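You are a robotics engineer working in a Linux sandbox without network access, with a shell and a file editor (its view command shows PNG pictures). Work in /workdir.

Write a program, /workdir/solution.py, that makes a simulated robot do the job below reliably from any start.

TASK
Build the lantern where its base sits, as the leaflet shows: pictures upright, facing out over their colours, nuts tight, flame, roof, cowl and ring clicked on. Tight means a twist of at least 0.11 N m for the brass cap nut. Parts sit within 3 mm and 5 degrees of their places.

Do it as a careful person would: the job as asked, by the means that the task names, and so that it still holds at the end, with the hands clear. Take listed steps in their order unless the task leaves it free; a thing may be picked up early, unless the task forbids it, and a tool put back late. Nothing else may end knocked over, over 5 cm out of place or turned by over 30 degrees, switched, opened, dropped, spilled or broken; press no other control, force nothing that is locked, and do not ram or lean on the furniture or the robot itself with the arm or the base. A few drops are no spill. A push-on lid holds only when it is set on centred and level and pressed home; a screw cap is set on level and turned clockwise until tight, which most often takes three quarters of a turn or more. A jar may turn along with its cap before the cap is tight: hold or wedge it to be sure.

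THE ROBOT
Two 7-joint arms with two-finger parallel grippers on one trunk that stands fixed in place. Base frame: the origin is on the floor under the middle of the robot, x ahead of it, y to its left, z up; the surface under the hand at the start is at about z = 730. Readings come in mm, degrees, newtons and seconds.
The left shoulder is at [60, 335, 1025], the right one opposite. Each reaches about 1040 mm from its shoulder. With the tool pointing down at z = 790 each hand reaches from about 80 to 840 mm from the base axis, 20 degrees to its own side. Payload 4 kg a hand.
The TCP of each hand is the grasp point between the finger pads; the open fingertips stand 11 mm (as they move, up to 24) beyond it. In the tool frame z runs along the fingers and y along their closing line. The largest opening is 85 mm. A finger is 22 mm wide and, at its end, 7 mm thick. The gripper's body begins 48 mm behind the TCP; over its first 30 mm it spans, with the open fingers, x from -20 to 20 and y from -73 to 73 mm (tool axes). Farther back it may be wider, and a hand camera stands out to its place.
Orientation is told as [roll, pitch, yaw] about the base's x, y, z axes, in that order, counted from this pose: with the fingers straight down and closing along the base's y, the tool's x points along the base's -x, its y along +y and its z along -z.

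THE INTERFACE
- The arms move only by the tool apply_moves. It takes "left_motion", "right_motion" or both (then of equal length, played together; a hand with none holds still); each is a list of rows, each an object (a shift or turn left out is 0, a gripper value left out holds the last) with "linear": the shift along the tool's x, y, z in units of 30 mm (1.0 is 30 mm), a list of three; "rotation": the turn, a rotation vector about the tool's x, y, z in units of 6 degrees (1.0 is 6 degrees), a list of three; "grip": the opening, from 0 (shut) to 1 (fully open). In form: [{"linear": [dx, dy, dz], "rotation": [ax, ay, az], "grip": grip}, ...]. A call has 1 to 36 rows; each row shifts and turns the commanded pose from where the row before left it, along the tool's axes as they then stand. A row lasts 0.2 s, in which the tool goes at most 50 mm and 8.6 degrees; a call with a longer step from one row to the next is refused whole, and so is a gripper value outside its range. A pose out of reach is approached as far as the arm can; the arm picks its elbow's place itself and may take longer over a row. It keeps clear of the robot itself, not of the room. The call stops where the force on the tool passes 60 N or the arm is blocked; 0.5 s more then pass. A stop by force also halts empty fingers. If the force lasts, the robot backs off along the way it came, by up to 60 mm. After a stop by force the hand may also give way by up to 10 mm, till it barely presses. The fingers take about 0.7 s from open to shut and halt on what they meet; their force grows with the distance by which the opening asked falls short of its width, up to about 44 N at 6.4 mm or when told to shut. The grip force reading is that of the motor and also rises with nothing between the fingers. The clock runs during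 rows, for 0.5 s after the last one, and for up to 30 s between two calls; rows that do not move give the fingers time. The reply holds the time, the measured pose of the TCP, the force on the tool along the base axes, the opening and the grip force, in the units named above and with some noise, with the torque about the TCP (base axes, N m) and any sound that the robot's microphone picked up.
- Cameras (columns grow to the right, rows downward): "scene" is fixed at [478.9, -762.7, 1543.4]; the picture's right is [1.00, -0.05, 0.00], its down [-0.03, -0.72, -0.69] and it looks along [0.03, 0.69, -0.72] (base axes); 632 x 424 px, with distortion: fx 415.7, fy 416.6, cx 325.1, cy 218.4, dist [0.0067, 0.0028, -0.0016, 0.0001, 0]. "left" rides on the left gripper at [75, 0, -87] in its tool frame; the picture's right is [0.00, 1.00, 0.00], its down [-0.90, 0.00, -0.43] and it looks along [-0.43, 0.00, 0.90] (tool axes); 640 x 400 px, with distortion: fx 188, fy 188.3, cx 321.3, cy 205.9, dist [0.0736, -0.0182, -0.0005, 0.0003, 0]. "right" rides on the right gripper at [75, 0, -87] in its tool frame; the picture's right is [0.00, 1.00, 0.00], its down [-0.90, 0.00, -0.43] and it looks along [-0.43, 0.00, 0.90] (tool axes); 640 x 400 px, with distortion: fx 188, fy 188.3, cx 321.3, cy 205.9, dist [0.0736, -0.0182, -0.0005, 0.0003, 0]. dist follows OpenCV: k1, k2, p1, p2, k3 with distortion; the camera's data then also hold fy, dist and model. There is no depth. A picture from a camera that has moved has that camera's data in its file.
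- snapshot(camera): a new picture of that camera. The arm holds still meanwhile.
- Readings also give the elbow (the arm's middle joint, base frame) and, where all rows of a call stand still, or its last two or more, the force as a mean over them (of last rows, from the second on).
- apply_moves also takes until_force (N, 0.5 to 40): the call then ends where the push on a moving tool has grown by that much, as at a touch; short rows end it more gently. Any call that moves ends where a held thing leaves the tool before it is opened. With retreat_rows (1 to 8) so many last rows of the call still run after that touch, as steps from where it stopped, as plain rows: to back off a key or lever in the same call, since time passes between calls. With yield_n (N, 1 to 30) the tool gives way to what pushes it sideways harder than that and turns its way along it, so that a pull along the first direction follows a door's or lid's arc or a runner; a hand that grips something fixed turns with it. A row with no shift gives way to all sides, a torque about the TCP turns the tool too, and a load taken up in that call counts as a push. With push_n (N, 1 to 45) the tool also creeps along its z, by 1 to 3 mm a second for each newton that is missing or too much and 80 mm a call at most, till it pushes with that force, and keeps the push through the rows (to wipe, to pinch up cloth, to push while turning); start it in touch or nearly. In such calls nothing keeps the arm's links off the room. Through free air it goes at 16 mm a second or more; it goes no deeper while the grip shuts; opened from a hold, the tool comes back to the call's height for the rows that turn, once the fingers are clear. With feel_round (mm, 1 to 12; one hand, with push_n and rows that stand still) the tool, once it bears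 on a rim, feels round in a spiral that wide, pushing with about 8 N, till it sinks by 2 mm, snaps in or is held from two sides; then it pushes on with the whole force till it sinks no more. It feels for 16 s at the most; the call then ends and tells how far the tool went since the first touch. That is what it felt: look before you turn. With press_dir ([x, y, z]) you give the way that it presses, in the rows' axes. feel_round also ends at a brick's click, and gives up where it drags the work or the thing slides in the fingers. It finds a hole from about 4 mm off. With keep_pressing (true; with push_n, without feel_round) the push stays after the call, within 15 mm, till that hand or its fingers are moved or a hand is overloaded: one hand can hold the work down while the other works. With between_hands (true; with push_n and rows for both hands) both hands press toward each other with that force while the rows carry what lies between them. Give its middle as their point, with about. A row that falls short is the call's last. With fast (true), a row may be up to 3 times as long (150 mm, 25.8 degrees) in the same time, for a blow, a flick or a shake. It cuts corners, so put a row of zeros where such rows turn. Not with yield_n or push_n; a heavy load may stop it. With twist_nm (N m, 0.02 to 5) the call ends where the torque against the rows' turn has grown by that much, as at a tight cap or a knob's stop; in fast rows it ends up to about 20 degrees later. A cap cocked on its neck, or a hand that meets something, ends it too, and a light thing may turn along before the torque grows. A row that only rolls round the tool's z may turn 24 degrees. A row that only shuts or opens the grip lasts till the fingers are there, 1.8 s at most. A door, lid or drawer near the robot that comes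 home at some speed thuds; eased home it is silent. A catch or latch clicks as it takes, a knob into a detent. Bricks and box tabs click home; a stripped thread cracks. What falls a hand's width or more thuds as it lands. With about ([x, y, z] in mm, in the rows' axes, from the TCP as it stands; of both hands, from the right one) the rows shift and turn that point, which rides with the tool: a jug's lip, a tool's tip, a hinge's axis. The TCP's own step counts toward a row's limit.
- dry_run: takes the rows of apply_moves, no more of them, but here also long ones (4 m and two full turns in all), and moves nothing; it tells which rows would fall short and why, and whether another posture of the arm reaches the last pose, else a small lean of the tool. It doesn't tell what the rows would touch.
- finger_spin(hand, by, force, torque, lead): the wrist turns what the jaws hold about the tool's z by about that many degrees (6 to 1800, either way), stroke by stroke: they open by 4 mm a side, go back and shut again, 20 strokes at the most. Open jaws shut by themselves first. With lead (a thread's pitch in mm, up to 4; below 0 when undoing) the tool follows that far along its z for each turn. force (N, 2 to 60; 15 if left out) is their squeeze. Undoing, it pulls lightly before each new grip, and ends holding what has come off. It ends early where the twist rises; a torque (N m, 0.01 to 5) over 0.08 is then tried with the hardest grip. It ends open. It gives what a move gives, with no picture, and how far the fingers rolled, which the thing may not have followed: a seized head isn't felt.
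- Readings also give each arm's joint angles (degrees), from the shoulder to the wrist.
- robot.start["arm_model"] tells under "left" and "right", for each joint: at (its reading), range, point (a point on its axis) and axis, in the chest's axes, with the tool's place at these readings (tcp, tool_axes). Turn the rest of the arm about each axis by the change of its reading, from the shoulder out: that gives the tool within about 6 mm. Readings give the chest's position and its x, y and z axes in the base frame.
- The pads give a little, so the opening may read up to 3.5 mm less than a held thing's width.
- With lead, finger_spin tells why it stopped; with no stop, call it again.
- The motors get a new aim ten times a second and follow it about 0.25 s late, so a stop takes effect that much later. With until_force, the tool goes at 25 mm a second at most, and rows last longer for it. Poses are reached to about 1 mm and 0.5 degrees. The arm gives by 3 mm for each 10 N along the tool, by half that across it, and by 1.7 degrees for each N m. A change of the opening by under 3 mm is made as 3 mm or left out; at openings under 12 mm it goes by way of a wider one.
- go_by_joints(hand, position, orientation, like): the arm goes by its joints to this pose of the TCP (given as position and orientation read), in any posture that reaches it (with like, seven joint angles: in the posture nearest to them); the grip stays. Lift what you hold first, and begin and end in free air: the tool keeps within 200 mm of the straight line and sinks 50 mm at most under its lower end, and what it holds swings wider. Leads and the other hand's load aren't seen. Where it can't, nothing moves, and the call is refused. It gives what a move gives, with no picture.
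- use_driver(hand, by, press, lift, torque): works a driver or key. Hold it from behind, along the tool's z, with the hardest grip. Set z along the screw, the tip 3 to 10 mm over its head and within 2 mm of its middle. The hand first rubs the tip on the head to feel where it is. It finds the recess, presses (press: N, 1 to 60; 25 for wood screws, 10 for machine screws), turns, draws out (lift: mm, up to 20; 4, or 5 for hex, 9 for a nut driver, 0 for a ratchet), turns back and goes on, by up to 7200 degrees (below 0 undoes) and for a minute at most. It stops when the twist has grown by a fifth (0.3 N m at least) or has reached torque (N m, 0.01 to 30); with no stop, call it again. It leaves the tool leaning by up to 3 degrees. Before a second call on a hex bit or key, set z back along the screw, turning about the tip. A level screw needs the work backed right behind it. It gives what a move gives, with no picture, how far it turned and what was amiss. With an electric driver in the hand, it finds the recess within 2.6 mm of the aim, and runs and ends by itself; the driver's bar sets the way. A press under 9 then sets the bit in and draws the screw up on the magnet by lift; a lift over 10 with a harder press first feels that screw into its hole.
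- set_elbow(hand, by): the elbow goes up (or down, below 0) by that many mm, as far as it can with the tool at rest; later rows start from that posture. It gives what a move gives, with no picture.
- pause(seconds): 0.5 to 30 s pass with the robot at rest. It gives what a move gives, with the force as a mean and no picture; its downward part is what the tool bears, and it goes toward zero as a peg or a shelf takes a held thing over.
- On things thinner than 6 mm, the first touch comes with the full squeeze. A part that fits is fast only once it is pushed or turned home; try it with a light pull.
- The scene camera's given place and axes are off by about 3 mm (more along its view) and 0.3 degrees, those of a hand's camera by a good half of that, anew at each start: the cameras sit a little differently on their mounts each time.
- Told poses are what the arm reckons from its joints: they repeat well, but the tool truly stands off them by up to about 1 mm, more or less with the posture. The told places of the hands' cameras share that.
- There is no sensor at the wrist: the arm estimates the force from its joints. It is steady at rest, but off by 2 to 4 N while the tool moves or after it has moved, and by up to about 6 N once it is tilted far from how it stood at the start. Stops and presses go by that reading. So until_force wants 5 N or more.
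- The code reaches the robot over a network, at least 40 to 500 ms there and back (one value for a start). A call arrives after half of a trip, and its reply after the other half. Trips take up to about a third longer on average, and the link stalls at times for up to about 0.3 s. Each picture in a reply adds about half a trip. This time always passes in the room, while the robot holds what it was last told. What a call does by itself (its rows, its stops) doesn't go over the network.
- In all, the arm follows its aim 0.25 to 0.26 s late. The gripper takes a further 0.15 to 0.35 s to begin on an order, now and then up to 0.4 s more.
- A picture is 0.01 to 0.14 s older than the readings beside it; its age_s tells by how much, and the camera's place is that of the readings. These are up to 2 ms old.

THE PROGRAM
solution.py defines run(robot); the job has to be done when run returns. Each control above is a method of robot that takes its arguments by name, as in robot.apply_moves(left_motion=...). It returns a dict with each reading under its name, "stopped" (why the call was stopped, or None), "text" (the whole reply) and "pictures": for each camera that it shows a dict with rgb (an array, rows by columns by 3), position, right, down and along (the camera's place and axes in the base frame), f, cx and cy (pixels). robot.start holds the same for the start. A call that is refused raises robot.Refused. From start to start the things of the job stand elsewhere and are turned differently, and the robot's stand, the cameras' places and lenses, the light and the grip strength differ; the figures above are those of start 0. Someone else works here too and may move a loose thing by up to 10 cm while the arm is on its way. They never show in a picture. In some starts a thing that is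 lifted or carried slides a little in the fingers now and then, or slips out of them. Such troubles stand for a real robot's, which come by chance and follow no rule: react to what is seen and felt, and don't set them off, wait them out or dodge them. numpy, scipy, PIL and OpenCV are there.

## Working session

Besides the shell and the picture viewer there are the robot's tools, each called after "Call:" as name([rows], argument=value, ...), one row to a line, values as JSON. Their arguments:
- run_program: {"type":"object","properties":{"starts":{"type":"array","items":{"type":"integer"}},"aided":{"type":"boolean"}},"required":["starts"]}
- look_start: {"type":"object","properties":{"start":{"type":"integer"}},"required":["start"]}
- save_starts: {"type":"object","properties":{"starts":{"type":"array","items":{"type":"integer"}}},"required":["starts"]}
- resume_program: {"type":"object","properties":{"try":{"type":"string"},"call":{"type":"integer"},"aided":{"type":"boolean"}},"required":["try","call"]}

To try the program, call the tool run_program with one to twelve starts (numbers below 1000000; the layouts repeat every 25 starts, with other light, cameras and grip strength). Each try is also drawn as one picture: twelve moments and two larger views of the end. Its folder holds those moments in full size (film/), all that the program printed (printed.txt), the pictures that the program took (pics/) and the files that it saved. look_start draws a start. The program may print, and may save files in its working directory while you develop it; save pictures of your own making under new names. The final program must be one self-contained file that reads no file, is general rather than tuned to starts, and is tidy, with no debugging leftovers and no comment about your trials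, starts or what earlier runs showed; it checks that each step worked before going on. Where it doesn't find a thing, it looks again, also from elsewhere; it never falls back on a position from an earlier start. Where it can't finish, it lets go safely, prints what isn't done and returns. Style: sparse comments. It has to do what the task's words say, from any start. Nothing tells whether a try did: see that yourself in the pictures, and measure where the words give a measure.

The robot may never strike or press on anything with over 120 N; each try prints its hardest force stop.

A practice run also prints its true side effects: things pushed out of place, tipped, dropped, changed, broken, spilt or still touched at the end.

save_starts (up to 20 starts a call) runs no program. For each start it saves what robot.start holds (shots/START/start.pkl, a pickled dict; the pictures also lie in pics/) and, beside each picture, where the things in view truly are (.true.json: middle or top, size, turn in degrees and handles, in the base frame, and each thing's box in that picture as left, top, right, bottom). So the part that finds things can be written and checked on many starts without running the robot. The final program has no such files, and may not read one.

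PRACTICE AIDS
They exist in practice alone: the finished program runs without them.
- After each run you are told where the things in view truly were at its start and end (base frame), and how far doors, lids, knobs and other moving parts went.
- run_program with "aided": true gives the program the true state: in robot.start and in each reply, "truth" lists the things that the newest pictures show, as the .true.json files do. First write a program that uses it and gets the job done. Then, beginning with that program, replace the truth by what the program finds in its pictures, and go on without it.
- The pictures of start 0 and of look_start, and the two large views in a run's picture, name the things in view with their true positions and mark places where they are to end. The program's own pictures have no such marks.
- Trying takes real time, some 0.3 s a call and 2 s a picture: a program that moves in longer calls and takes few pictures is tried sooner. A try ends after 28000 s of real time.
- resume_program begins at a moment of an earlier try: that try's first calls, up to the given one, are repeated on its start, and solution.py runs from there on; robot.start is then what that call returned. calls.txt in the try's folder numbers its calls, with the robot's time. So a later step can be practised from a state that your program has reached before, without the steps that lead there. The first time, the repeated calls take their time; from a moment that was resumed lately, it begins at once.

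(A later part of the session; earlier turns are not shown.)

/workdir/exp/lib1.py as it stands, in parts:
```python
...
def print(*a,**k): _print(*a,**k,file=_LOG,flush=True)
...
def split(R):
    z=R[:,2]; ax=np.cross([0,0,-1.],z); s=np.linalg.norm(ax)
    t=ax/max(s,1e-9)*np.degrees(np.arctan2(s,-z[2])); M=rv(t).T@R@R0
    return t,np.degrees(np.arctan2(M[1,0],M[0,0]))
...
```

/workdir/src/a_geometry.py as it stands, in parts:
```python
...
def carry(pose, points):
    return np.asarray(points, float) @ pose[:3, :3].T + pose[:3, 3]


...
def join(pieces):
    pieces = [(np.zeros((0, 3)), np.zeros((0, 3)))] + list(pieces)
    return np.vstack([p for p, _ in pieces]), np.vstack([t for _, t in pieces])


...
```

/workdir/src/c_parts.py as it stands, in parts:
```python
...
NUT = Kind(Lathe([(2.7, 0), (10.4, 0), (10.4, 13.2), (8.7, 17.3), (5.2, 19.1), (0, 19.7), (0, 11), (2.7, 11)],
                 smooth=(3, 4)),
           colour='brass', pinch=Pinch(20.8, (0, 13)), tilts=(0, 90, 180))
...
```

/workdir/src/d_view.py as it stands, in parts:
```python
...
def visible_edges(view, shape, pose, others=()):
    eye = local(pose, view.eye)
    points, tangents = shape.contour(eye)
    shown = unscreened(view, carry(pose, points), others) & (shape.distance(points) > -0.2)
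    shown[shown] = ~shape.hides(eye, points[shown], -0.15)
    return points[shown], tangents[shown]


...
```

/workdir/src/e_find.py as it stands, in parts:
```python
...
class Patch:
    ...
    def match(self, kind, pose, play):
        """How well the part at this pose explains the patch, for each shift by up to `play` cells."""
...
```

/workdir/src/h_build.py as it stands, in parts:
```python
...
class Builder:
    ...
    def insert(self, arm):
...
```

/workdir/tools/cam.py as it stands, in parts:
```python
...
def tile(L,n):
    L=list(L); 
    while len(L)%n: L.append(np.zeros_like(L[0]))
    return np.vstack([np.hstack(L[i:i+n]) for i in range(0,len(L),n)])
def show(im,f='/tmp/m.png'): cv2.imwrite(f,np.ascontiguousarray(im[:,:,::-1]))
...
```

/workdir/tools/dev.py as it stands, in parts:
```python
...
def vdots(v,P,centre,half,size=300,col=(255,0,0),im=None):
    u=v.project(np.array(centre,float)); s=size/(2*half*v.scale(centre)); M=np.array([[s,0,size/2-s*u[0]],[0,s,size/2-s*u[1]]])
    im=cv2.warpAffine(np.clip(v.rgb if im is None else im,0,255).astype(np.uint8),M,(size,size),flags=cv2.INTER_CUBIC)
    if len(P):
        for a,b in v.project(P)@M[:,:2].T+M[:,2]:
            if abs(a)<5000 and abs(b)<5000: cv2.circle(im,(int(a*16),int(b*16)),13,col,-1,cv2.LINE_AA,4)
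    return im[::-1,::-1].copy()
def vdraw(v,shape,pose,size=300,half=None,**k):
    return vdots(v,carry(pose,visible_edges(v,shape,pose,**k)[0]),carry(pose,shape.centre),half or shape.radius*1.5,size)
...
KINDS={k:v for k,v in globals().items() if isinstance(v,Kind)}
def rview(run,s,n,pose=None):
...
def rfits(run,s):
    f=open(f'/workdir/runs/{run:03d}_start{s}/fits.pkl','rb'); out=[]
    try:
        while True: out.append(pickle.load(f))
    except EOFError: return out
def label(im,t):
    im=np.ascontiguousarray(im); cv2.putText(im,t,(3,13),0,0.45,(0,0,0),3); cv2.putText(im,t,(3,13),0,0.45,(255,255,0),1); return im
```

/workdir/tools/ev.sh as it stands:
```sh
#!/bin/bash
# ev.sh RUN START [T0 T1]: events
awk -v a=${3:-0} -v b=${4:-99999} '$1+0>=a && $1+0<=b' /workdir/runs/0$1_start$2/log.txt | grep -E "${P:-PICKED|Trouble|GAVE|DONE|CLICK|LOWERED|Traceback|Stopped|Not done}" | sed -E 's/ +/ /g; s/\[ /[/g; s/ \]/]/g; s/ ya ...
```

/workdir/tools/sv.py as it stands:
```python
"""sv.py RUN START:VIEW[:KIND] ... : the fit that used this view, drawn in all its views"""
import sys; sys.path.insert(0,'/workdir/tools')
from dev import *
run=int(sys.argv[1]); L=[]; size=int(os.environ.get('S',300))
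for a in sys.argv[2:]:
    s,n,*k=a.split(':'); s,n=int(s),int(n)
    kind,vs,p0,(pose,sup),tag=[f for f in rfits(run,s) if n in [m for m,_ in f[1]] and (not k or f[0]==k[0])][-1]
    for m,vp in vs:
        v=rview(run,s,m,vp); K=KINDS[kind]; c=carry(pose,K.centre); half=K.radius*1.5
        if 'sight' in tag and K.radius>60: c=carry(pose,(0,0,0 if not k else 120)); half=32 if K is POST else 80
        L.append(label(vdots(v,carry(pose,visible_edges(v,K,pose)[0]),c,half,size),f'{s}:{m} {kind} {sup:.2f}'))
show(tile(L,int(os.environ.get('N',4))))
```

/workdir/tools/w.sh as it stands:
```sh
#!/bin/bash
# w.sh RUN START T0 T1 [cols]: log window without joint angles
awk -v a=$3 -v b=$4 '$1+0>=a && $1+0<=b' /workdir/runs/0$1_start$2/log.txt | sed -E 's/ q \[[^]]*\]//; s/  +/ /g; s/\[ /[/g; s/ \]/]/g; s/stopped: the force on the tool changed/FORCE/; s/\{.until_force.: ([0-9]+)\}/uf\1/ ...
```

```bash
cd /workdir && P="PICKED|Trouble|GAVE|DONE|LOWERED|held|LOCATED" C=90 tools/ev.sh 18 314 730 1060; echo; P="PICKED|Trouble|GAVE|DONE|LOWERED|held|LOCATED" C=90 tools/ev.sh 18 311 1960 2200; S=300 N=4 OMP_NUM_THREADS=1 python tools/sv.py 18 $(awk '$1>770 && $1<900 && /held PANEL/ {gsub(/[\[,]/,"",$4); print "314:"$4}' runs/018_start314/log.txt | head -3) $(awk '$1>1990 && $1<2200 && /held PANEL/ {gsub(/[\[,]/,"",$4); print "311:"$4}' runs/018_start311/log.txt | head -3)
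```

```text
 737.0 PICKED flower panel left cost 0.9 open 21 lean 18->18 
 747.2 held PANEL [81, 82] sup 0.60 d [0.9 0.3 0.1] rot [0.1 -0.4 -0.] off [0.1 -0.1 0.3] 
 764.6 LOWERED flower panel proud 0.8 
 767.4 DONE flower panel  
 785.5 PICKED wave panel left cost 2.5 open 21 lean 36->36 
 800.6 held PANEL [86, 87] sup 0.73 d [0.3 0.1 0.2] rot [0.1 -0.1 0.] off [-0.1 0.1 0.4] [
 812.1 LOWERED wave panel proud 118.3 
 813.9 held PANEL [88, 89] sup 0.71 d [-0.2 -0.5 -0.1] rot [-0.1 -0. -0.1] off [-0.1 0.2 0
 824.2 LOWERED wave panel proud 118.5 
 825.9 held PANEL [90, 91] sup 0.70 d [0.2 0.5 -0.] rot [0.1 -0. 0.1] off [-0. 0.2 0.4] [0
 842.9 LOWERED wave panel proud 0.4 
 846.0 DONE wave panel  
 860.8 PICKED sun panel left cost 1.8 open 21 lean 18->18 
 871.8 held PANEL [95, 96] sup 0.58 d [0.9 -0.8 -0.6] rot [-0.5 -0.3 0.3] off [-0.3 -0.1 0
 877.8 LOWERED sun panel proud 120.2 
 879.6 held PANEL [97, 98] sup 0.60 d [0.1 -0.6 -0.1] rot [-0.2 -0.1 -0.1] off [-0.2 -0. 0
 887.9 LOWERED sun panel proud 120.4 
 889.6 held PANEL [99, 100] sup 0.61 d [-0.2 -0.1 -0.] rot [-0.1 0. -0.] off [-0. 0.1 0.3]
 898.0 LOWERED sun panel proud 119.7 
 899.8 held PANEL [101, 102] sup 0.59 d [-0.4 -0.1 0.2] rot [-0. 0.2 -0.2] off [0.1 -0.2 0
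 906.2 LOWERED sun panel proud 120.3 
 907.9 held PANEL [103, 104] sup 0.64 d [0.5 -0. -0.] rot [-0.1 -0.1 -0.] off [-0.2 0. 0.3
 918.4 LOWERED sun panel proud 120.4 
 920.2 held PANEL [105, 106] sup 0.65 d [-0.2 0. 0.] rot [0.1 0.1 -0.1] off [-0.1 0. 0.3] 
 928.6 LOWERED sun panel proud 119.9 
 930.4 held PANEL [107, 108] sup 0.61 d [0.3 0.1 -0.] rot [0. -0. -0.1] off [-0.2 -0.1 0.2
 938.9 LOWERED sun panel proud 119.7 
 940.7 held PANEL [109, 110] sup 0.59 d [0.3 -0.3 -0.1] rot [-0.1 -0. 0.1] off [-0.2 0.3 0
 948.9 LOWERED sun panel proud 120.7 
 949.9 Trouble: the sun panel does not go home.
 981.8 LOCATED sun panel [559.2 164. 796.7] cpu 3 
 997.6 PICKED sun panel left cost 2.0 open 21 lean 18->18 
1013.7 held PANEL [115, 116] sup 0.73 d [5.4 -0.1 -3.7] rot [0. -2.9 -0.4] off [-0.3 0.3 0
1029.0 LOWERED sun panel proud 0.5 
1031.7 DONE sun panel  
1053.8 PICKED leaf panel left cost 0.8 open 21 lean 9->9 

1960.1 LOWERED sun panel proud 118.5 
1962.2 held PANEL [215, 216] sup 0.58 d [-0.1 -0.2 0.2] rot [-0.1 0.1 -0.1] off [-0.4 -0.9
1980.7 LOWERED sun panel proud 0.5 
1984.5 DONE sun panel  
2006.6 PICKED leaf panel left cost 0.8 open 21 lean 9->9 
2018.6 held PANEL [220, 221] sup 0.50 d [-1.9 2.7 1.1] rot [0.8 1.2 0.4] off [-0.5 -0.6 0.
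2036.7 LOWERED leaf panel proud 137.8 
2038.8 held PANEL [222, 223] sup 0.40 d [0.1 -0.2 0.] rot [-0. -0.2 -0.1] off [-0.4 -0.8 0
2050.7 LOWERED leaf panel proud 137.3 
2052.8 held PANEL [224, 225] sup 0.40 d [0.2 0.3 -0.] rot [0.1 -0.1 -0.2] off [-0.4 -0.7 0
2067.0 LOWERED leaf panel proud 140.5 
2070.1 held PANEL [226, 227] sup 0.37 d [-0.5 -0.4 0.4] rot [-0.1 0.2 0.2] off [-0.3 -0.9 
2090.8 LOWERED leaf panel proud 122.2 
2092.9 held PANEL [228, 229] sup 0.41 d [0.6 -0.4 -4.2] rot [-0.3 -0.4 -0.4] off [-0.3 -0.
2106.9 LOWERED leaf panel proud 117.9 
2109.0 held PANEL [230, 231] sup 0.42 d [0.6 0.1 0.] rot [0. -0.2 -0.3] off [0.8 -0.5 0.2]
2122.5 LOWERED leaf panel proud 117.9 
2124.6 held PANEL [232, 233] sup 0.31 d [-0.2 0.8 0.1] rot [-0. 0. -0.] off [0.7 -0.5 0.1]
2142.6 LOWERED leaf panel proud 117.0 
2144.6 held PANEL [234, 235] sup 0.38 d [-0.6 0.3 0.2] rot [0.2 0.2 0.2] off [0.6 -0.3 0.2
2158.3 LOWERED leaf panel proud 117.0 
2159.4 Trouble: the leaf panel does not go home.
```

View /tmp/m.png

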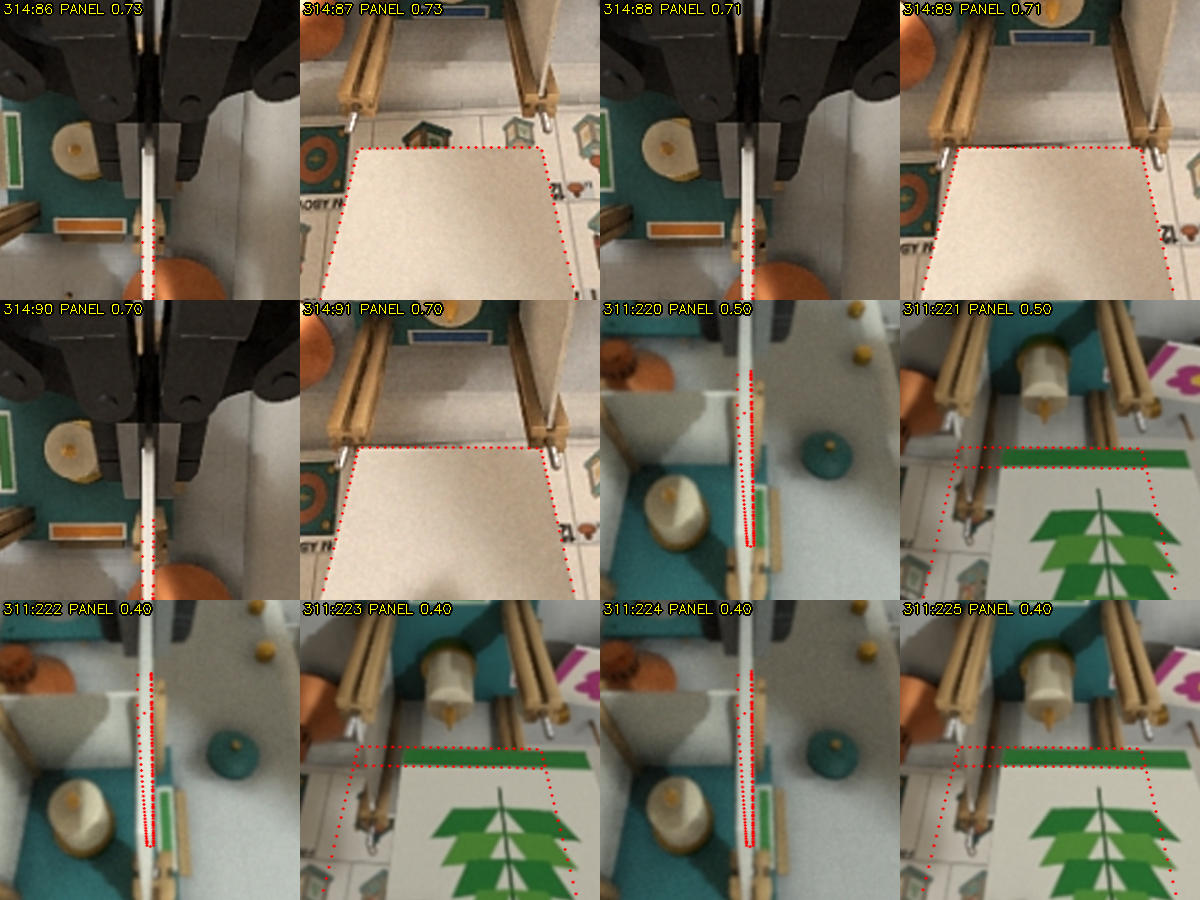

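```bash
cd /workdir && tools/w.sh 18 314 860 910 150 | sed 's/stopped in row/STOP/' | cut -c1-150;  tools/w.sh 18 314 1005 1030 150 | sed 's/stopped in row/STOP/' | cut -c1-150; cat > /tmp/a.py <<'E'
import sys; sys.path.insert(0,'/workdir/tools')
from dev import *
L=[]
for n in (97,103,115):
    F=[f for f in rfits(18,314) if f[1][0][0]==n]
    for m,vp in F[0][1]:
        v=rview(18,314,m,vp); P=np.vstack([carry(f[3][0],visible_edges(v,KINDS[f[0]],f[3][0])[0]) for f in F])
        if m==n: L.append(label(vdots(v,P,carry(F[-1][3][0],(0,0,20)),70,400),str(m)))
        else:
            for f in F[:2]: L.append(label(vdots(v,P,carry(f[3][0],(0,0,128)),22,400),str(m)))
show(tile(L,3))
E
OMP_NUM_THREADS=1 python /tmp/a.py
```

```text
 860.8 l lift 5 [559.8 167.9 893.6] [-0.1 17.8 90.] F [-1.5 -1.1 -0.2] g 2.9 32.0
 860.8 PICKED sun panel left cost 1.8 open 21 lean 18->18 
 865.9 l move 21 [657.4 -80.3 1015.5] [-0.1 18.1 -179.7] F [-1.2 -0.7 -1.] g 2.9 31.8
 870.2 r post_helper 18 [611.4 -160.5 902.1] [0.7 60. -119.6] F [-0.3 0.8 -0.3] g 85.3 0.2
 871.0 l sight 1 [657.7 -80.1 1016.] [0. 18.1 -179.8] F [-1.5 0.9 -0.5] g 2.9 31.4
 871.8 l sight 1 [657.7 -80.1 1016.1] [0. 18.1 -179.8] F [-1.4 0.8 -0.4] g 2.9 31.7
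 871.8 fit POST [95, 96] sup 0.66 d [-0.1 0.4 0.1] rot [-0.1 -0.2 -0.5] -> [715.1 -79.6 751.] t0.2@164 off [-0.3 -0.1 0.1] [0. 0.2 0.2]
 871.8 fit POST [95, 96] sup 0.66 d [-0.2 0.3 0.] rot [-0.1 0. -1.6] -> [605. -79.6 750.9] t0.1@89 off [-0.3 -0.1 0.1] [0. 0.2 0.2]
 871.8 held PANEL [95, 96] sup 0.58 d [0.9 -0.8 -0.6] rot [-0.5 -0.3 0.3] off [-0.3 -0.1 0.1] [0. 0.2 0.2] cpu 1
 871.8 SIGHT sun panel part [661.2 -81. 906.4] t0.6@130 seat [660.1 -79.4 758.8] t0.0@0 yaw -179.5/-179.9 
 874.8 l insert 6 uf7 [657.2 -79.5 988.3] [-0.4 17.6 179.6] F [-2.1 1.5 0.3] g 2.9 31.9
 875.8 l insert 2 [657.3 -79.5 989.1] [-0.4 17.7 179.6] F [-2.1 1.4 0.2] g 2.9 31.9
 877.8 l lower 17 uf7 [657.8 -79.7 988.7] [-0.8 17.9 179.5] F [-1.7 1.1 1.] g 2.9 31.5 STOP 7 (left hand): the force on the tool changed by 
 877.8 LOWERED sun panel proud 120.2 
 878.8 l insert 2 uf12 [657.4 -79.9 995.5] [-0.8 18. 179.5] F [-1.9 0.5 -0.6] g 2.9 31.5
 879.6 l sight 1 [657.5 -80.1 995.2] [-0.8 18. 179.5] F [-2. 0.5 -0.4] g 2.9 31.5
 879.6 fit POST [97, 98] sup 0.62 d [-0.6 0.1 0.1] rot [-0.2 0.2 0.2] -> [714.6 -79.9 751.] t0.2@49 off [-0.2 -0. 0.4] [-0.1 0. 0.4]
 879.6 fit POST [97, 98] sup 0.68 d [-0.2 0.3 0.] rot [-0.1 0. -1.8] -> [605. -79.6 750.9] t0.1@76 off [-0.2 -0. 0.4] [-0.1 0. 0.4]
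 879.6 held PANEL [97, 98] sup 0.60 d [0.1 -0.6 -0.1] rot [-0.2 -0.1 -0.1] off [-0.2 -0. 0.4] [-0.1 0. 0.4] cpu 1
 879.6 SIGHT sun panel part [660.9 -80.1 885.4] t0.4@-164 seat [660.2 -79.6 758.5] t0.0@0 yaw 180.0/-179.9 
 881.9 l insert 2 uf7 [657.3 -79.4 988.4] [-0.3 17.6 179.6] F [-2.1 0.1 -0.2] g 2.9 31.7
 882.9 l insert 2 [657.3 -79.7 988.5] [-1.1 17.6 179.9] F [-0.9 1.1 0.6] g 2.9 31.4
 883.9 l insert 2 [657.4 -79.2 989.8] [-0.4 17.7 179.6] F [-1.4 0.2 -0.1] g 2.9 31.6
 884.9 l insert 2 [657.6 -79.4 988.4] [-0.7 17.3 -179.9] F [-0.6 0.1 0.8] g 2.9 31.2
 885.9 l insert 2 [657.2 -79.4 989.5] [-0.8 18. 179.5] F [-0.2 0.4 0.5] g 2.9 31.3
 887.9 l lower 17 uf7 [657.5 -79.5 988.8] [-0.8 17.9 179.5] F [-0.5 0.4 0.8] g 2.9 31.5 STOP 7 (left hand): the force on the tool changed by
 887.9 LOWERED sun panel proud 120.4 
 888.9 l insert 2 uf12 [658. -79.9 995.3] [-0.8 18. 179.5] F [-1. 0.3 -1.1] g 2.9 31.7
 889.6 l sight 1 [658. -80.1 995.5] [-0.8 18. 179.5] F [-1.1 0.2 -1.2] g 2.9 31.3
 889.6 fit POST [99, 100] sup 0.65 d [0. 0.4 0.1] rot [-0. -0.2 0.7] -> [715.2 -79.6 751.] t0.2@171 off [-0. 0.1 0.3] [-0. -0.1 0.5]
 889.6 fit POST [99, 100] sup 0.68 d [-0.2 0.3 0.] rot [-0.1 0. -1.5] -> [605. -79.6 750.9] t0.1@89 off [-0. 0.1 0.3] [-0. -0.1 0.5]
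 889.6 held PANEL [99, 100] sup 0.61 d [-0.2 -0.1 -0.] rot [-0.1 0. -0.] off [-0. 0.1 0.3] [-0. -0.1 0.5] cpu 1
 889.6 SIGHT sun panel part [661.2 -80.2 885.6] t0.3@-176 seat [659.9 -79.8 758.6] t0.0@0 yaw 180.0/-180.0 
 892.1 l insert 2 uf7 [657.8 -80.8 989.] [-0.8 18. 179.5] F [-2.8 0.6 -0.5] g 2.9 31.7
 893.0 l insert 2 [657.1 -80.1 988.8] [-0.7 17.3 179.5] F [-2.4 0.6 0.2] g 2.9 31.8
 894.0 l insert 2 [656.9 -80.2 988.6] [-0.8 18. 179.5] F [-1.7 1.4 0.] g 2.9 32.1
 895.0 l insert 2 [657.1 -80.2 989.5] [-0.7 17.3 179.5] F [-1.6 0.6 -0.1] g 2.9 31.2
 896.0 l insert 2 [657.9 -80.8 988.3] [-0.8 18. -180.] F [-1.4 0.9 -0.8] g 2.9 31.0
 898.0 l lower 17 uf7 [658.3 -81.2 988.2] [-0.8 18. -180.] F [-2. 0.5 1.] g 2.9 31.1 STOP 7 (left hand): the force on the tool changed by as
 898.0 LOWERED sun panel proud 119.7 
 899.0 l insert 2 uf12 [658.1 -79.9 994.9] [-0.8 17.9 -180.] F [-1.2 -0.7 -0.3] g 2.9 32.2
 899.8 l sight 1 [658.2 -80.1 994.9] [-0.8 18. -180.] F [-1.1 -0.6 -0.3] g 2.9 32.0
 899.8 fit POST [101, 102] sup 0.66 d [-0.1 0.3 0.1] rot [-0. -0. 0.2] -> [715. -79.7 751.] t0.1@138 off [0.1 -0.2 0.2] [-0. -0.1 0.4]
 899.8 fit POST [101, 102] sup 0.67 d [-0.3 0.3 0.] rot [-0.1 0. -1.7] -> [604.9 -79.6 750.9] t0.1@68 off [0.1 -0.2 0.2] [-0. -0.1 0.4]
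 899.8 held PANEL [101, 102] sup 0.59 d [-0.4 -0.1 0.2] rot [-0. 0.2 -0.2] off [0.1 -0.2 0.2] [-0. -0.1 0.4] cpu 1
 899.8 SIGHT sun panel part [661.1 -80.3 885.2] t0.1@175 seat [659.9 -79.5 758.7] t0.0@0 yaw -179.7/-180.0 
 902.2 l insert 2 uf7 [656.6 -78.2 988.8] [-0.8 17.8 179.6] F [-1.6 -0.1 0.2] g 2.9 31.7
 903.2 l insert 2 [657.3 -78.3 988.8] [-0.8 17.9 179.6] F [-1.7 0.4 0.5] g 2.9 31.2
 904.3 l insert 2 [657.3 -78.4 988.8] [-0.8 17.9 -179.9] F [-1.7 0.2 0.] g 2.9 31.5
 906.2 l lower 17 uf7 [657.5 -78.3 988.7] [-0.8 17.8 -179.9] F [-1.2 0.7 0.5] g 2.9 31.2 STOP 7 (left hand): the force on the tool changed b
 906.2 LOWERED sun panel proud 120.3 
 907.1 l insert 2 uf12 [657. -78.4 995.2] [-0.8 17.8 -179.9] F [-0.4 0.3 -1.2] g 2.9 31.6
 907.9 l sight 1 [657.1 -78.6 995.] [-0.8 17.9 -179.9] F [-0.4 0.4 -1.1] g 2.9 31.5
 907.9 fit POST [103, 104] sup 0.61 d [0.1 0.6 0.] rot [0. -0.2 -0.1] -> [715.3 -79.4 750.9] t0.2@-165 off [-0.2 0. 0.3] [-0. -0.1 0.4]
 907.9 fit POST [103, 104] sup 0.67 d [-0.3 0.3 0.] rot [-0.1 0. -1.7] -> [604.9 -79.7 750.9] t0.1@82 off [-0.2 0. 0.3] [-0. -0.1 0.4]
 907.9 held PANEL [103, 104] sup 0.64 d [0.5 -0. -0.] rot [-0.1 -0.1 -0.] off [-0.2 0. 0.3] [-0. -0.1 0.4] cpu 1
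 907.9 SIGHT sun panel part [660.3 -78.8 885.3] t0.2@145 seat [660.2 -79.6 758.6] t0.0@0 yaw -179.6/-179.8 
1005.6 l move 36 [643.5 -46.6 1064.2] [-13.3 -11.2 38.8] F [-1.6 -0.7 1.] g 2.9 31.7
1007.8 l move 8 [656.6 -81.1 1014.4] [0.3 -18.1 -0.3] F [-2.1 0.3 -1.] g 2.9 31.9
1012.9 r post_helper 22 [657.3 -173.4 902.7] [0.6 59.9 -89.6] F [-3.5 -0.1 -0.7] g 85.3 0.0
1013.7 l sight 1 [656.7 -80.9 1014.4] [0.3 -18.1 -0.2] F [-2.4 -0.4 -0.7] g 2.9 32.0
1013.7 fit POST [115, 116] sup 0.67 d [0.1 0.6 -0.1] rot [0.2 -0.1 -0.8] -> [715.3 -79.4 750.8] t0.2@-122 off [-0.3 0.3 0.2] [-0. 0.1 0.2]
1013.7 fit POST [115, 116] sup 0.66 d [-0.4 0.6 -0.] rot [0. 0. 0.3] -> [604.8 -79.3 750.9] t0.0@-10 off [-0.3 0.3 0.2] [-0. 0.1 0.2]
1013.7 held PANEL [115, 116] sup 0.73 d [5.4 -0.1 -3.7] rot [0. -2.9 -0.4] off [-0.3 0.3 0.2] [-0. 0.1 0.2] cpu 2
1013.7 SIGHT sun panel part [664.6 -80.5 902.3] t3.0@-175 seat [660.3 -79.8 758.7] t0.0@0 yaw 179.5/179.8 
1017.3 l insert 5 uf7 [657.4 -80.7 990.4] [0. -15.2 -0.1] F [-1.2 0.3 2.8] g 2.9 32.0
1018.3 l insert 2 [657.9 -79.8 991.8] [0. -15.2 0.4] F [-0.9 -0.1 1.] g 2.9 31.5
1022.2 l lower 17 uf7 [657.9 -79.2 972.7] [0. -15.2 0.4] F [-0.6 -0.9 1.] g 2.9 31.1
1026.8 l lower 19 uf7 [657. -79.4 881.1] [0. -15.2 0.4] F [-1.8 1.3 -0.2] g 2.9 31.4
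1029.0 l lower 8 uf7 [656.9 -79.3 871.6] [0. -15.3 0.4] F [-2.4 1.9 1.7] g 2.9 31.7
1029.0 LOWERED sun panel proud 0.5 
```

View /tmp/m.png

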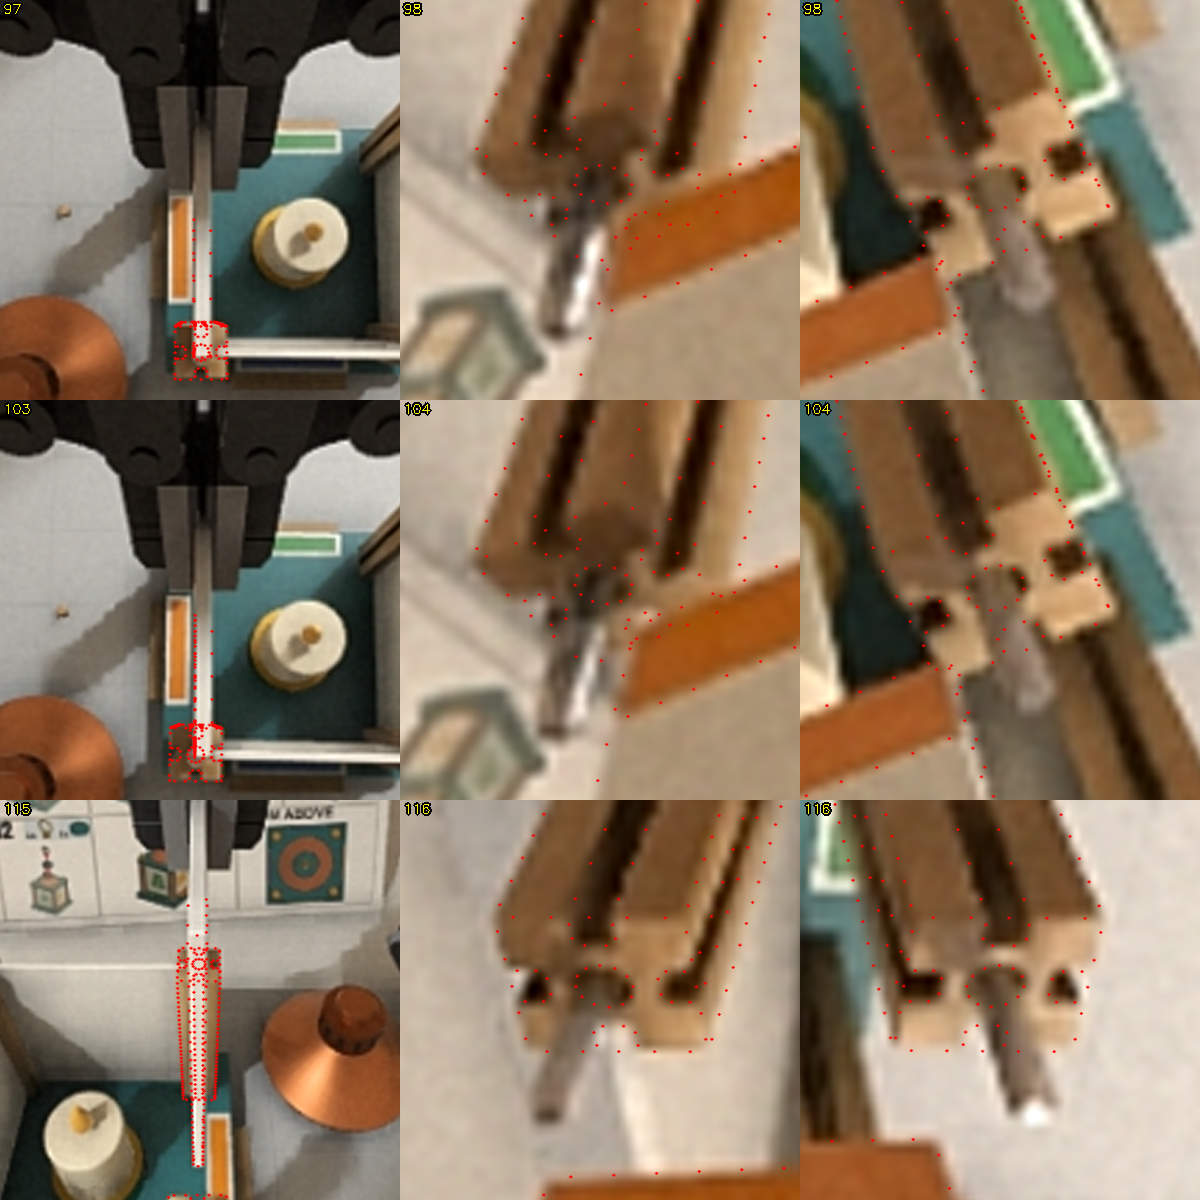

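```bash
cd /workdir && cat > tools/tries.py <<'E'
import sys,glob,re,collections
R=collections.defaultdict(list)
for run in sys.argv[1:]:
  for f in sorted(glob.glob(f'/workdir/runs/0{run}_start*/log.txt')):
    cur=[]; s=f.split('start')[1].split('/')[0]
    for l in open(f):
        if m:=re.match(r' *([\d.]+) LOWERED (.*) proud ([-\d.]+)',l): cur.append(float(m[3])); t0=m[1] if len(cur)==1 else t0
        if m:=re.match(r' *([\d.]+) (DONE|GAVE UP) (\w+ ?\w*?) ',l):
            name=m[3].replace(' real',''); R[name].append((s,t0,cur)); cur=[]
for k,v in R.items():
    ok=[c[-1] for s,t,c in v if len(c)==1]
    print(k,len(v),'first-try',len(ok),'proud %.1f..%.1f'%(min(ok),max(ok)) if ok else '',' '.join(f'{s}@{float(t):.0f}:'+','.join('%.0f'%x for x in c[:4])+(f'..({len(c)})' if len(c)>4 else '') for s,t,c in v if len(c)>1))
E
python tools/tries.py 16 18
```

```text
candle cup 24 first-try 24 proud 0.2..1.2 
candle body 24 first-try 22 proud 0.1..1.4 108@305:16,1 122@381:16,1
battery 24 first-try 21 proud -0.8..0.9 108@389:35,1 313@379:35,1 324@463:35,-0
flame top 24 first-try 23 proud 1.3..2.2 310@517:12,2
post 95 first-try 75 proud -0.5..2.9 101@933:132,0 105@673:3,3 108@935:133,0 115@656:132,0 118@544:132,-0 118@661:6,6,5,5..(21) 124@669:133,0 300@982:134,1 301@708:24,22,23,22..(26) 303@1011:132,0 310@639:133,0 311@779:4,4,4,4..(6) 313@580:133,0 313@745:133,0 314@699:132,0 317@641:133,1 317@703:133,0 320@627:132,2 321@718:132,0 324@689:133,0
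flower panel 24 first-try 18 proud -0.2..0.8 122@914:118,118,118,1 301@1675:118,0 307@742:117,1 311@1012:114,114,98,105..(24) 313@811:118,1
wave panel 24 first-try 15 proud -0.1..2.0 108@1046:119,1 115@830:118,118,0 118@1124:118,0 121@1005:120,117,118,0 311@1894:118,0 314@812:118,118,0 317@875:118,0 321@999:119,1 324@908:120,120,120,2
sun panel 24 first-try 13 proud -0.2..1.3 105@888:121,118 112@1010:118,118,118,118..(5) 118@1186:117,117,-0 121@1154:128,128,128,10..(5) 123@794:118,0 300@1345:118,0 307@861:118,117,-0 310@894:118,0 311@1960:118,0 314@878:120,120,120,120..(9) 317@935:118,1
leaf panel 24 first-try 17 proud -0.3..0.7 102@1140:12,13 105@1480:12,12 112@1122:118,5,2 115@952:118,0 300@1431:4,2 311@2037:138,137,140,122..(8) 314@1084:6,1
top frame 23 first-try 23 proud -0.6..2.9 
cap nut 91 first-try 84 proud -1.1..1.4 105@1598:6,0 123@1951:5,0 307@1929:5,-1 321@1260:6,1
roof 22 first-try 21 proud 1.5..2.9 118@2710:3,3,3
cowl 22 first-try 22 proud 1.6..2.6 
ring 22 first-try 18 proud 0.7..2.0 100@2348:9,1 101@2854:10,1 115@2470:9,1 307@2414:10,2
post the 1 first-try 0  
```

```bash
cd /workdir && export P="PICKED|Trouble|GAVE|LOCATED|recognise|FOUND cap|FOUND ring" C=125; tools/ev.sh 18 300 100 330; tools/ev.sh 18 300 560 620; tools/ev.sh 18 300 2860 2990; echo; tools/ev.sh 18 324 2440 2700; tools/w.sh 18 300 1800 2120 400 | grep -E "finger_spin|Trouble|LOWERED" | sed -E 's/\{[^}]*\}//' | cut -c1-260
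```

```text
 115.8 recognise roof [6, 12, 16] [738.6 -173.9 749.9] score 0.77 [739.7 -175. 772.4] tilt 0 cpu 8
 115.8 recognise candle cup [20, 18, 19] [471.6 -392.9 749.9] score 0.73 [473. -389.9 750.] tilt 0 cpu 2
 115.8 recognise cowl [13, 20, 19] [519.6 -182.9 740.9] score 0.83 [516.6 -184. 752.7] tilt 0 cpu 1
 115.8 recognise battery [13, 17, 18] [612.6 -410.9 740.9] score 0.62 [612.9 -423.9 742.9] tilt 89 cpu 2
 115.8 recognise flame top [20, 18, 19] [495.6 -305.9 749.9] score 0.76 [499.7 -310. 757.7] tilt 90 cpu 3
 115.8 recognise candle body [13, 18, 19] [603.6 -311.9 749.9] score 0.83 [605. -314.9 759.2] tilt 0 cpu 1
 115.8 recognise ring [3, 15, 11] [822.6 60.1 737.8] score 0.34 [837.7 65.1 735.6] tilt 99 cpu 3
 115.8 recognise ring [4, 6, 13] [648.6 -161.9 746.8] score 0.39 [648. -159.7 764.9] tilt 0 cpu 1
 115.8 recognise ring [8, 15, 7] [471.6 27.1 746.8] score 0.49 [457.6 15.2 744.9] tilt 106 cpu 3
 115.8 recognise ring [9, 7, 8] [474.6 156.1 746.8] score 0.35 [474.2 156.5 764.7] tilt 0 cpu 2
 115.8 recognise ring [7, 9, 8] [516.6 255.1 746.8] score 0.37 [515.3 256.2 765.1] tilt 1 cpu 1
 115.8 recognise ring [6, 20, 7] [453.6 -5.9 737.8] score 0.52 [456.3 14. 744.5] tilt 100 cpu 3
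 115.8 recognise cap nut [3, 15, 11] [819.6 60.1 739.3] score 0.64 [820.4 60.2 739.6] tilt 89 cpu 1
 115.8 recognise cap nut [4, 6, 13] [648.6 -161.9 748.3] score 0.65 [647.8 -159.3 747.6] tilt 0 cpu 1
 115.8 recognise cap nut [9, 7, 8] [474.6 156.1 748.3] score 0.69 [472.6 157.4 747.8] tilt 0 cpu 2
 115.8 recognise cap nut [7, 9, 8] [516.6 255.1 739.3] score 0.63 [514.6 256.6 747.4] tilt 0 cpu 1
 115.8 FOUND cap nut [472.6 157.4 747.8] 0
 115.8 FOUND cap nut [647.8 -159.3 747.6] 0
 115.8 FOUND cap nut [820.4 60.2 739.6] 89
 115.8 FOUND cap nut [514.6 256.6 747.4] 0
 115.8 FOUND ring [456.3 14. 744.5] 100
 160.9 recognise cap nut [21, 22, 23] [647.8 -159.3 747.6] score 0.71 [647.7 -159. 748.8] tilt 0 cpu 1
 160.9 LOCATED cap nut [647.7 -159. 748.8] cpu 1 
 188.6 recognise cap nut [24, 25, 26] [820.4 60.2 739.6] score 0.59 [820.8 60.2 739.4] tilt 89 cpu 1
 188.6 recognise cap nut [24, 25, 26] [820.8 60.2 739.4] {'thorough': True} score 0.59 [820.8 60.2 739.4] tilt 89 cpu 4
 188.6 LOCATED cap nut [820.8 60.2 739.4] cpu 6 
 212.6 recognise candle cup [27, 28, 29] [473. -389.9 750.] score 0.78 [472.7 -389.8 750.8] tilt 0 cpu 2
 212.6 LOCATED candle cup [472.7 -389.8 750.8] cpu 2 
 233.8 PICKED candle cup right cost 1.7 open 66 lean 0->0 
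 285.8 recognise candle body [35, 36, 37] [605. -314.9 759.2] score 0.84 [605.2 -314.8 759.4] tilt 0 cpu 1
 285.8 LOCATED candle body [605.2 -314.8 759.4] cpu 1 
 305.8 PICKED candle body right cost 1.1 open 56 lean 9->9 
 578.6 recognise flame top [62, 63, 64] [493.1 -300. 757.7] score 0.76 [502. -308.2 758.] tilt 90 cpu 3
 578.6 LOCATED flame top [502. -308.2 758.] cpu 3 
 586.9 Trouble: the flame top has moved.
 606.2 recognise flame top [66, 67, 68] [495.4 -298.3 758.] score 0.10 [504.4 -317.7 757.] tilt 90 cpu 3
 606.2 recognise flame top [66, 67, 68] [495.4 -298.3 758.] {'thorough': True} score 0.10 [504.4 -317.7 757.] tilt 90 cpu 8
2866.3 recognise ring [208, 209, 210] [456.3 14. 744.5] score 0.51 [457.3 14.9 744.9] tilt 106 cpu 2
2866.3 recognise ring [208, 209, 210] [457.3 14.9 744.9] {'thorough': True} score 0.58 [457.9 15.5 743.4] tilt 111 cpu 6
2866.3 LOCATED ring [457.9 15.5 743.4] cpu 9 
2895.7 Trouble: the fingers missed the ring.
2917.7 recognise ring [212, 213, 214] [457.4 15.2 743.3] score 0.47 [453.2 15.5 744.4] tilt 108 cpu 3
2917.7 recognise ring [212, 213, 214] [453.2 15.5 744.4] {'thorough': True} score 0.65 [453.8 16.2 742.5] tilt 114 cpu 6
2917.7 LOCATED ring [453.8 16.2 742.5] cpu 9 
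2945.7 PICKED ring left cost 5.4 open 58.4 lean 55->60 
2974.5 recognise ring [216, 217, 218] [608.2 227.4 766.2] score 0.63 [607.9 226.2 765.2] tilt 0 cpu 1
2974.5 LOCATED ring [607.9 226.2 765.2] cpu 2 

2453.4 recognise ring [181, 182, 183] [525.5 -313.1 768.2] score 0.62 [529.7 -315.5 766.2] tilt 0 cpu 1
2453.4 recognise ring [181, 182, 183] [529.7 -315.5 766.2] {'thorough': True} score 0.62 [529.7 -315.5 766.2] tilt 0 cpu 5
2453.4 LOCATED ring [529.7 -315.5 766.2] cpu 7 
2474.3 PICKED ring right cost 1.1 open 22.4 lean 27->27 
2475.9 Trouble: the ring slipped out.
2489.8 recognise ring [185, 186, 187] [529.2 -314.6 766.2] score 0.25 [533.2 -296.8 765.5] tilt 0 cpu 1
2489.8 recognise ring [187, 185, 186] [538. -293.8 747.5] score 0.58 [551.7 -286.1 745.5] tilt 100 cpu 1
2489.8 recognise ring [186, 187, 185] [409. 132.2 738.5] score 0.19 [400.6 123.6 736.3] tilt 100 cpu 1
2489.8 recognise ring [186, 187, 185] [421. 111.2 747.5] score 0.21 [408.5 125. 736.3] tilt 100 cpu 1
2489.8 recognise ring [185, 186, 187] [439. -371.8 747.5] score 0.20 [420.5 -370.8 736.2] tilt 100 cpu 3
2489.8 recognise ring [185, 186, 187] [427. -359.8 738.5] score 0.20 [418.7 -370.9 736.3] tilt 100 cpu 1
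2489.8 recognise ring [186, 187, 185] [397. 102.2 747.5] score 0.20 [401.6 122.9 736.3] tilt 100 cpu 1
2489.8 recognise ring [186, 187, 185] [397. 171.2 747.5] score 0.18 [380.4 168.9 756.6] tilt 0 cpu 1
2489.8 recognise ring [186, 187, 185] [406. 69.2 747.5] score 0.18 [420.4 83.8 736.3] tilt 100 cpu 1
2513.0 recognise ring [188, 189, 190] [551.7 -286.1 745.5] score 0.64 [551.8 -285.3 746.4] tilt 101 cpu 1
2513.0 LOCATED ring [551.8 -285.3 746.4] cpu 13 
2532.4 Trouble: the fingers missed the ring.
2551.4 recognise ring [192, 193, 194] [551.3 -285.4 746.4] score 0.40 [540.6 -265.9 745.3] tilt 101 cpu 1
2551.4 recognise ring [192, 193, 194] [540.6 -265.9 745.3] {'thorough': True} score 0.64 [541.4 -261.4 746.6] tilt 101 cpu 5
2551.4 LOCATED ring [541.4 -261.4 746.6] cpu 7 
2571.5 Trouble: the fingers missed the ring.
2591.3 recognise ring [196, 197, 198] [542.4 -261.5 746.6] score 0.29 [537.7 -241.6 745.2] tilt 100 cpu 1
2591.3 recognise ring [196, 197, 198] [542.4 -261.5 746.6] {'thorough': True} score 0.29 [537.7 -241.6 745.2] tilt 100 cpu 5
2625.3 recognise ring [199, 200, 201] [542.4 -261.5 746.6] score 0.29 [536.5 -241.6 745.1] tilt 100 cpu 1
2625.3 recognise ring [200, 199, 201] [511. -221.8 747.5] score 0.70 [528.9 -228.9 745.7] tilt 101 cpu 1
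2644.2 recognise ring [202, 203, 204] [528.9 -228.9 745.7] score 0.65 [529.3 -229.9 746.1] tilt 101 cpu 1
2644.2 LOCATED ring [529.3 -229.9 746.1] cpu 13 
2660.1 PICKED ring right cost 4.5 open 58.4 lean 38->63 
2696.7 recognise ring [206, 207, 208] [516. 71.7 768.] score 0.65 [517.4 71.7 766.8] tilt 0 cpu 1
2696.7 LOCATED ring [517.4 71.7 766.8] cpu 2 
1853.4 LOWERED cap nut proud -0.1 
1938.0 l tighten finger_spin  [715.8 29.8 915.5] [-1.7 -2.5 -0.4] F [0.1 0.6 -0.5] g 31.5 0.1 fingers rolled: 870.0 strokes: 6
2009.6 l tighten finger_spin  [715.1 31.6 913.7] [-2.4 -0.3 38.9] F [-0.3 0.2 0.3] g 30.0 0.0 fingers rolled: 860.0 strokes: 6
2050.3 l tighten finger_spin  [714.8 31.5 914.2] [-1. -3.3 -26.4] F [0.9 -1.8 -0.3] g 20.1 43.7 fingers rolled: 60.0 strokes: 6 stopped: the arm has no room for the strokes
2053.8 Trouble: a cap nut is not tight yet.
```

```bash
cd /workdir && cat tools/why.py; cat > /tmp/a.py <<'E'
import sys; sys.path.insert(0,'/workdir/tools')
from dev import *
L=[]
f=[f for f in rfits(18,300) if f[1][0][0]==24][-1]
print(f[3][0])
for m,vp in f[1]:
    v=rview(18,300,m,vp); L.append(label(vdraw(v,NUT,f[3][0],400,30),str(m)))
for m,vp in f[1]:
    v=rview(18,300,m,vp); L.append(label(vdraw(v,NUT,f[3][0],400,150),str(m)))
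show(tile(L,3))
E
OMP_NUM_THREADS=1 python /tmp/a.py
```

```text
"""why.py START PART STAGE [CHAIN]"""
import sys; sys.path.insert(0,'/workdir/tools')
from pl import *
s,i,k,*c=map(int,sys.argv[1:]); b,sc,poses=setup(s); stage(sc,poses,k)
p=sc.parts[i] if i>=0 else max(sc.parts[13:17],key=lambda p:p.centre[0] if i==-1 else -p.pose[2,2])
for _ in range(sum(c)): p.pose=one(b,p)[0].goal
print(p.name,p.centre,p.pose[:3,2]); sp=Space(sc,sc.known(p)); R=[]
for pinch in [p.shape.pinch] if p.pose[2,2]>.7 else p.shape.pinches_lying:
    for t in possible_grips(sc,b.arms,p,pinch,3,(lambda P,a:P[...,2]) if c else (lambda P,a:P[...,2]*0+9)):
        T=p.pose@t.grip
        if c and t.grip[2,2]>-.4: continue
        H=hand_shape(round(t.width+9)); P=local(T,sp.points); d=np.array([x.distance(P) for x in H.solids]); a,j=np.unravel_index(d.argmin(),d.shape)
        R.append((-min(d.min(),8)+min(t.cost,12)/3,'%s w%d cost %.1f lean %2.0f cam@%4.0f post %s room %.1f/%.1f solid %d at %s'%(t.arm.side[0],t.width,t.cost,angle(T[:3,2],-Z),bearing(T[:3,0]),np.round(t.arm.posture(T)),d.min(),sp.passage(t.width+9,[T]+[t.arm.eased(withdrawn(T,d)) for d in (12,28,45)]),a,np.round(local(sc.site,sp.points[j])))))
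print(len(R))
for r in sorted(R)[:int(os.environ.get('N',4))]: print('  ',r[1])
[[ -0.21  -0.01   0.98 811.13]
 [  0.98  -0.     0.21  58.08]
 [ -0.     1.     0.01 739.25]
 [  0.     0.     0.     1.  ]]
```

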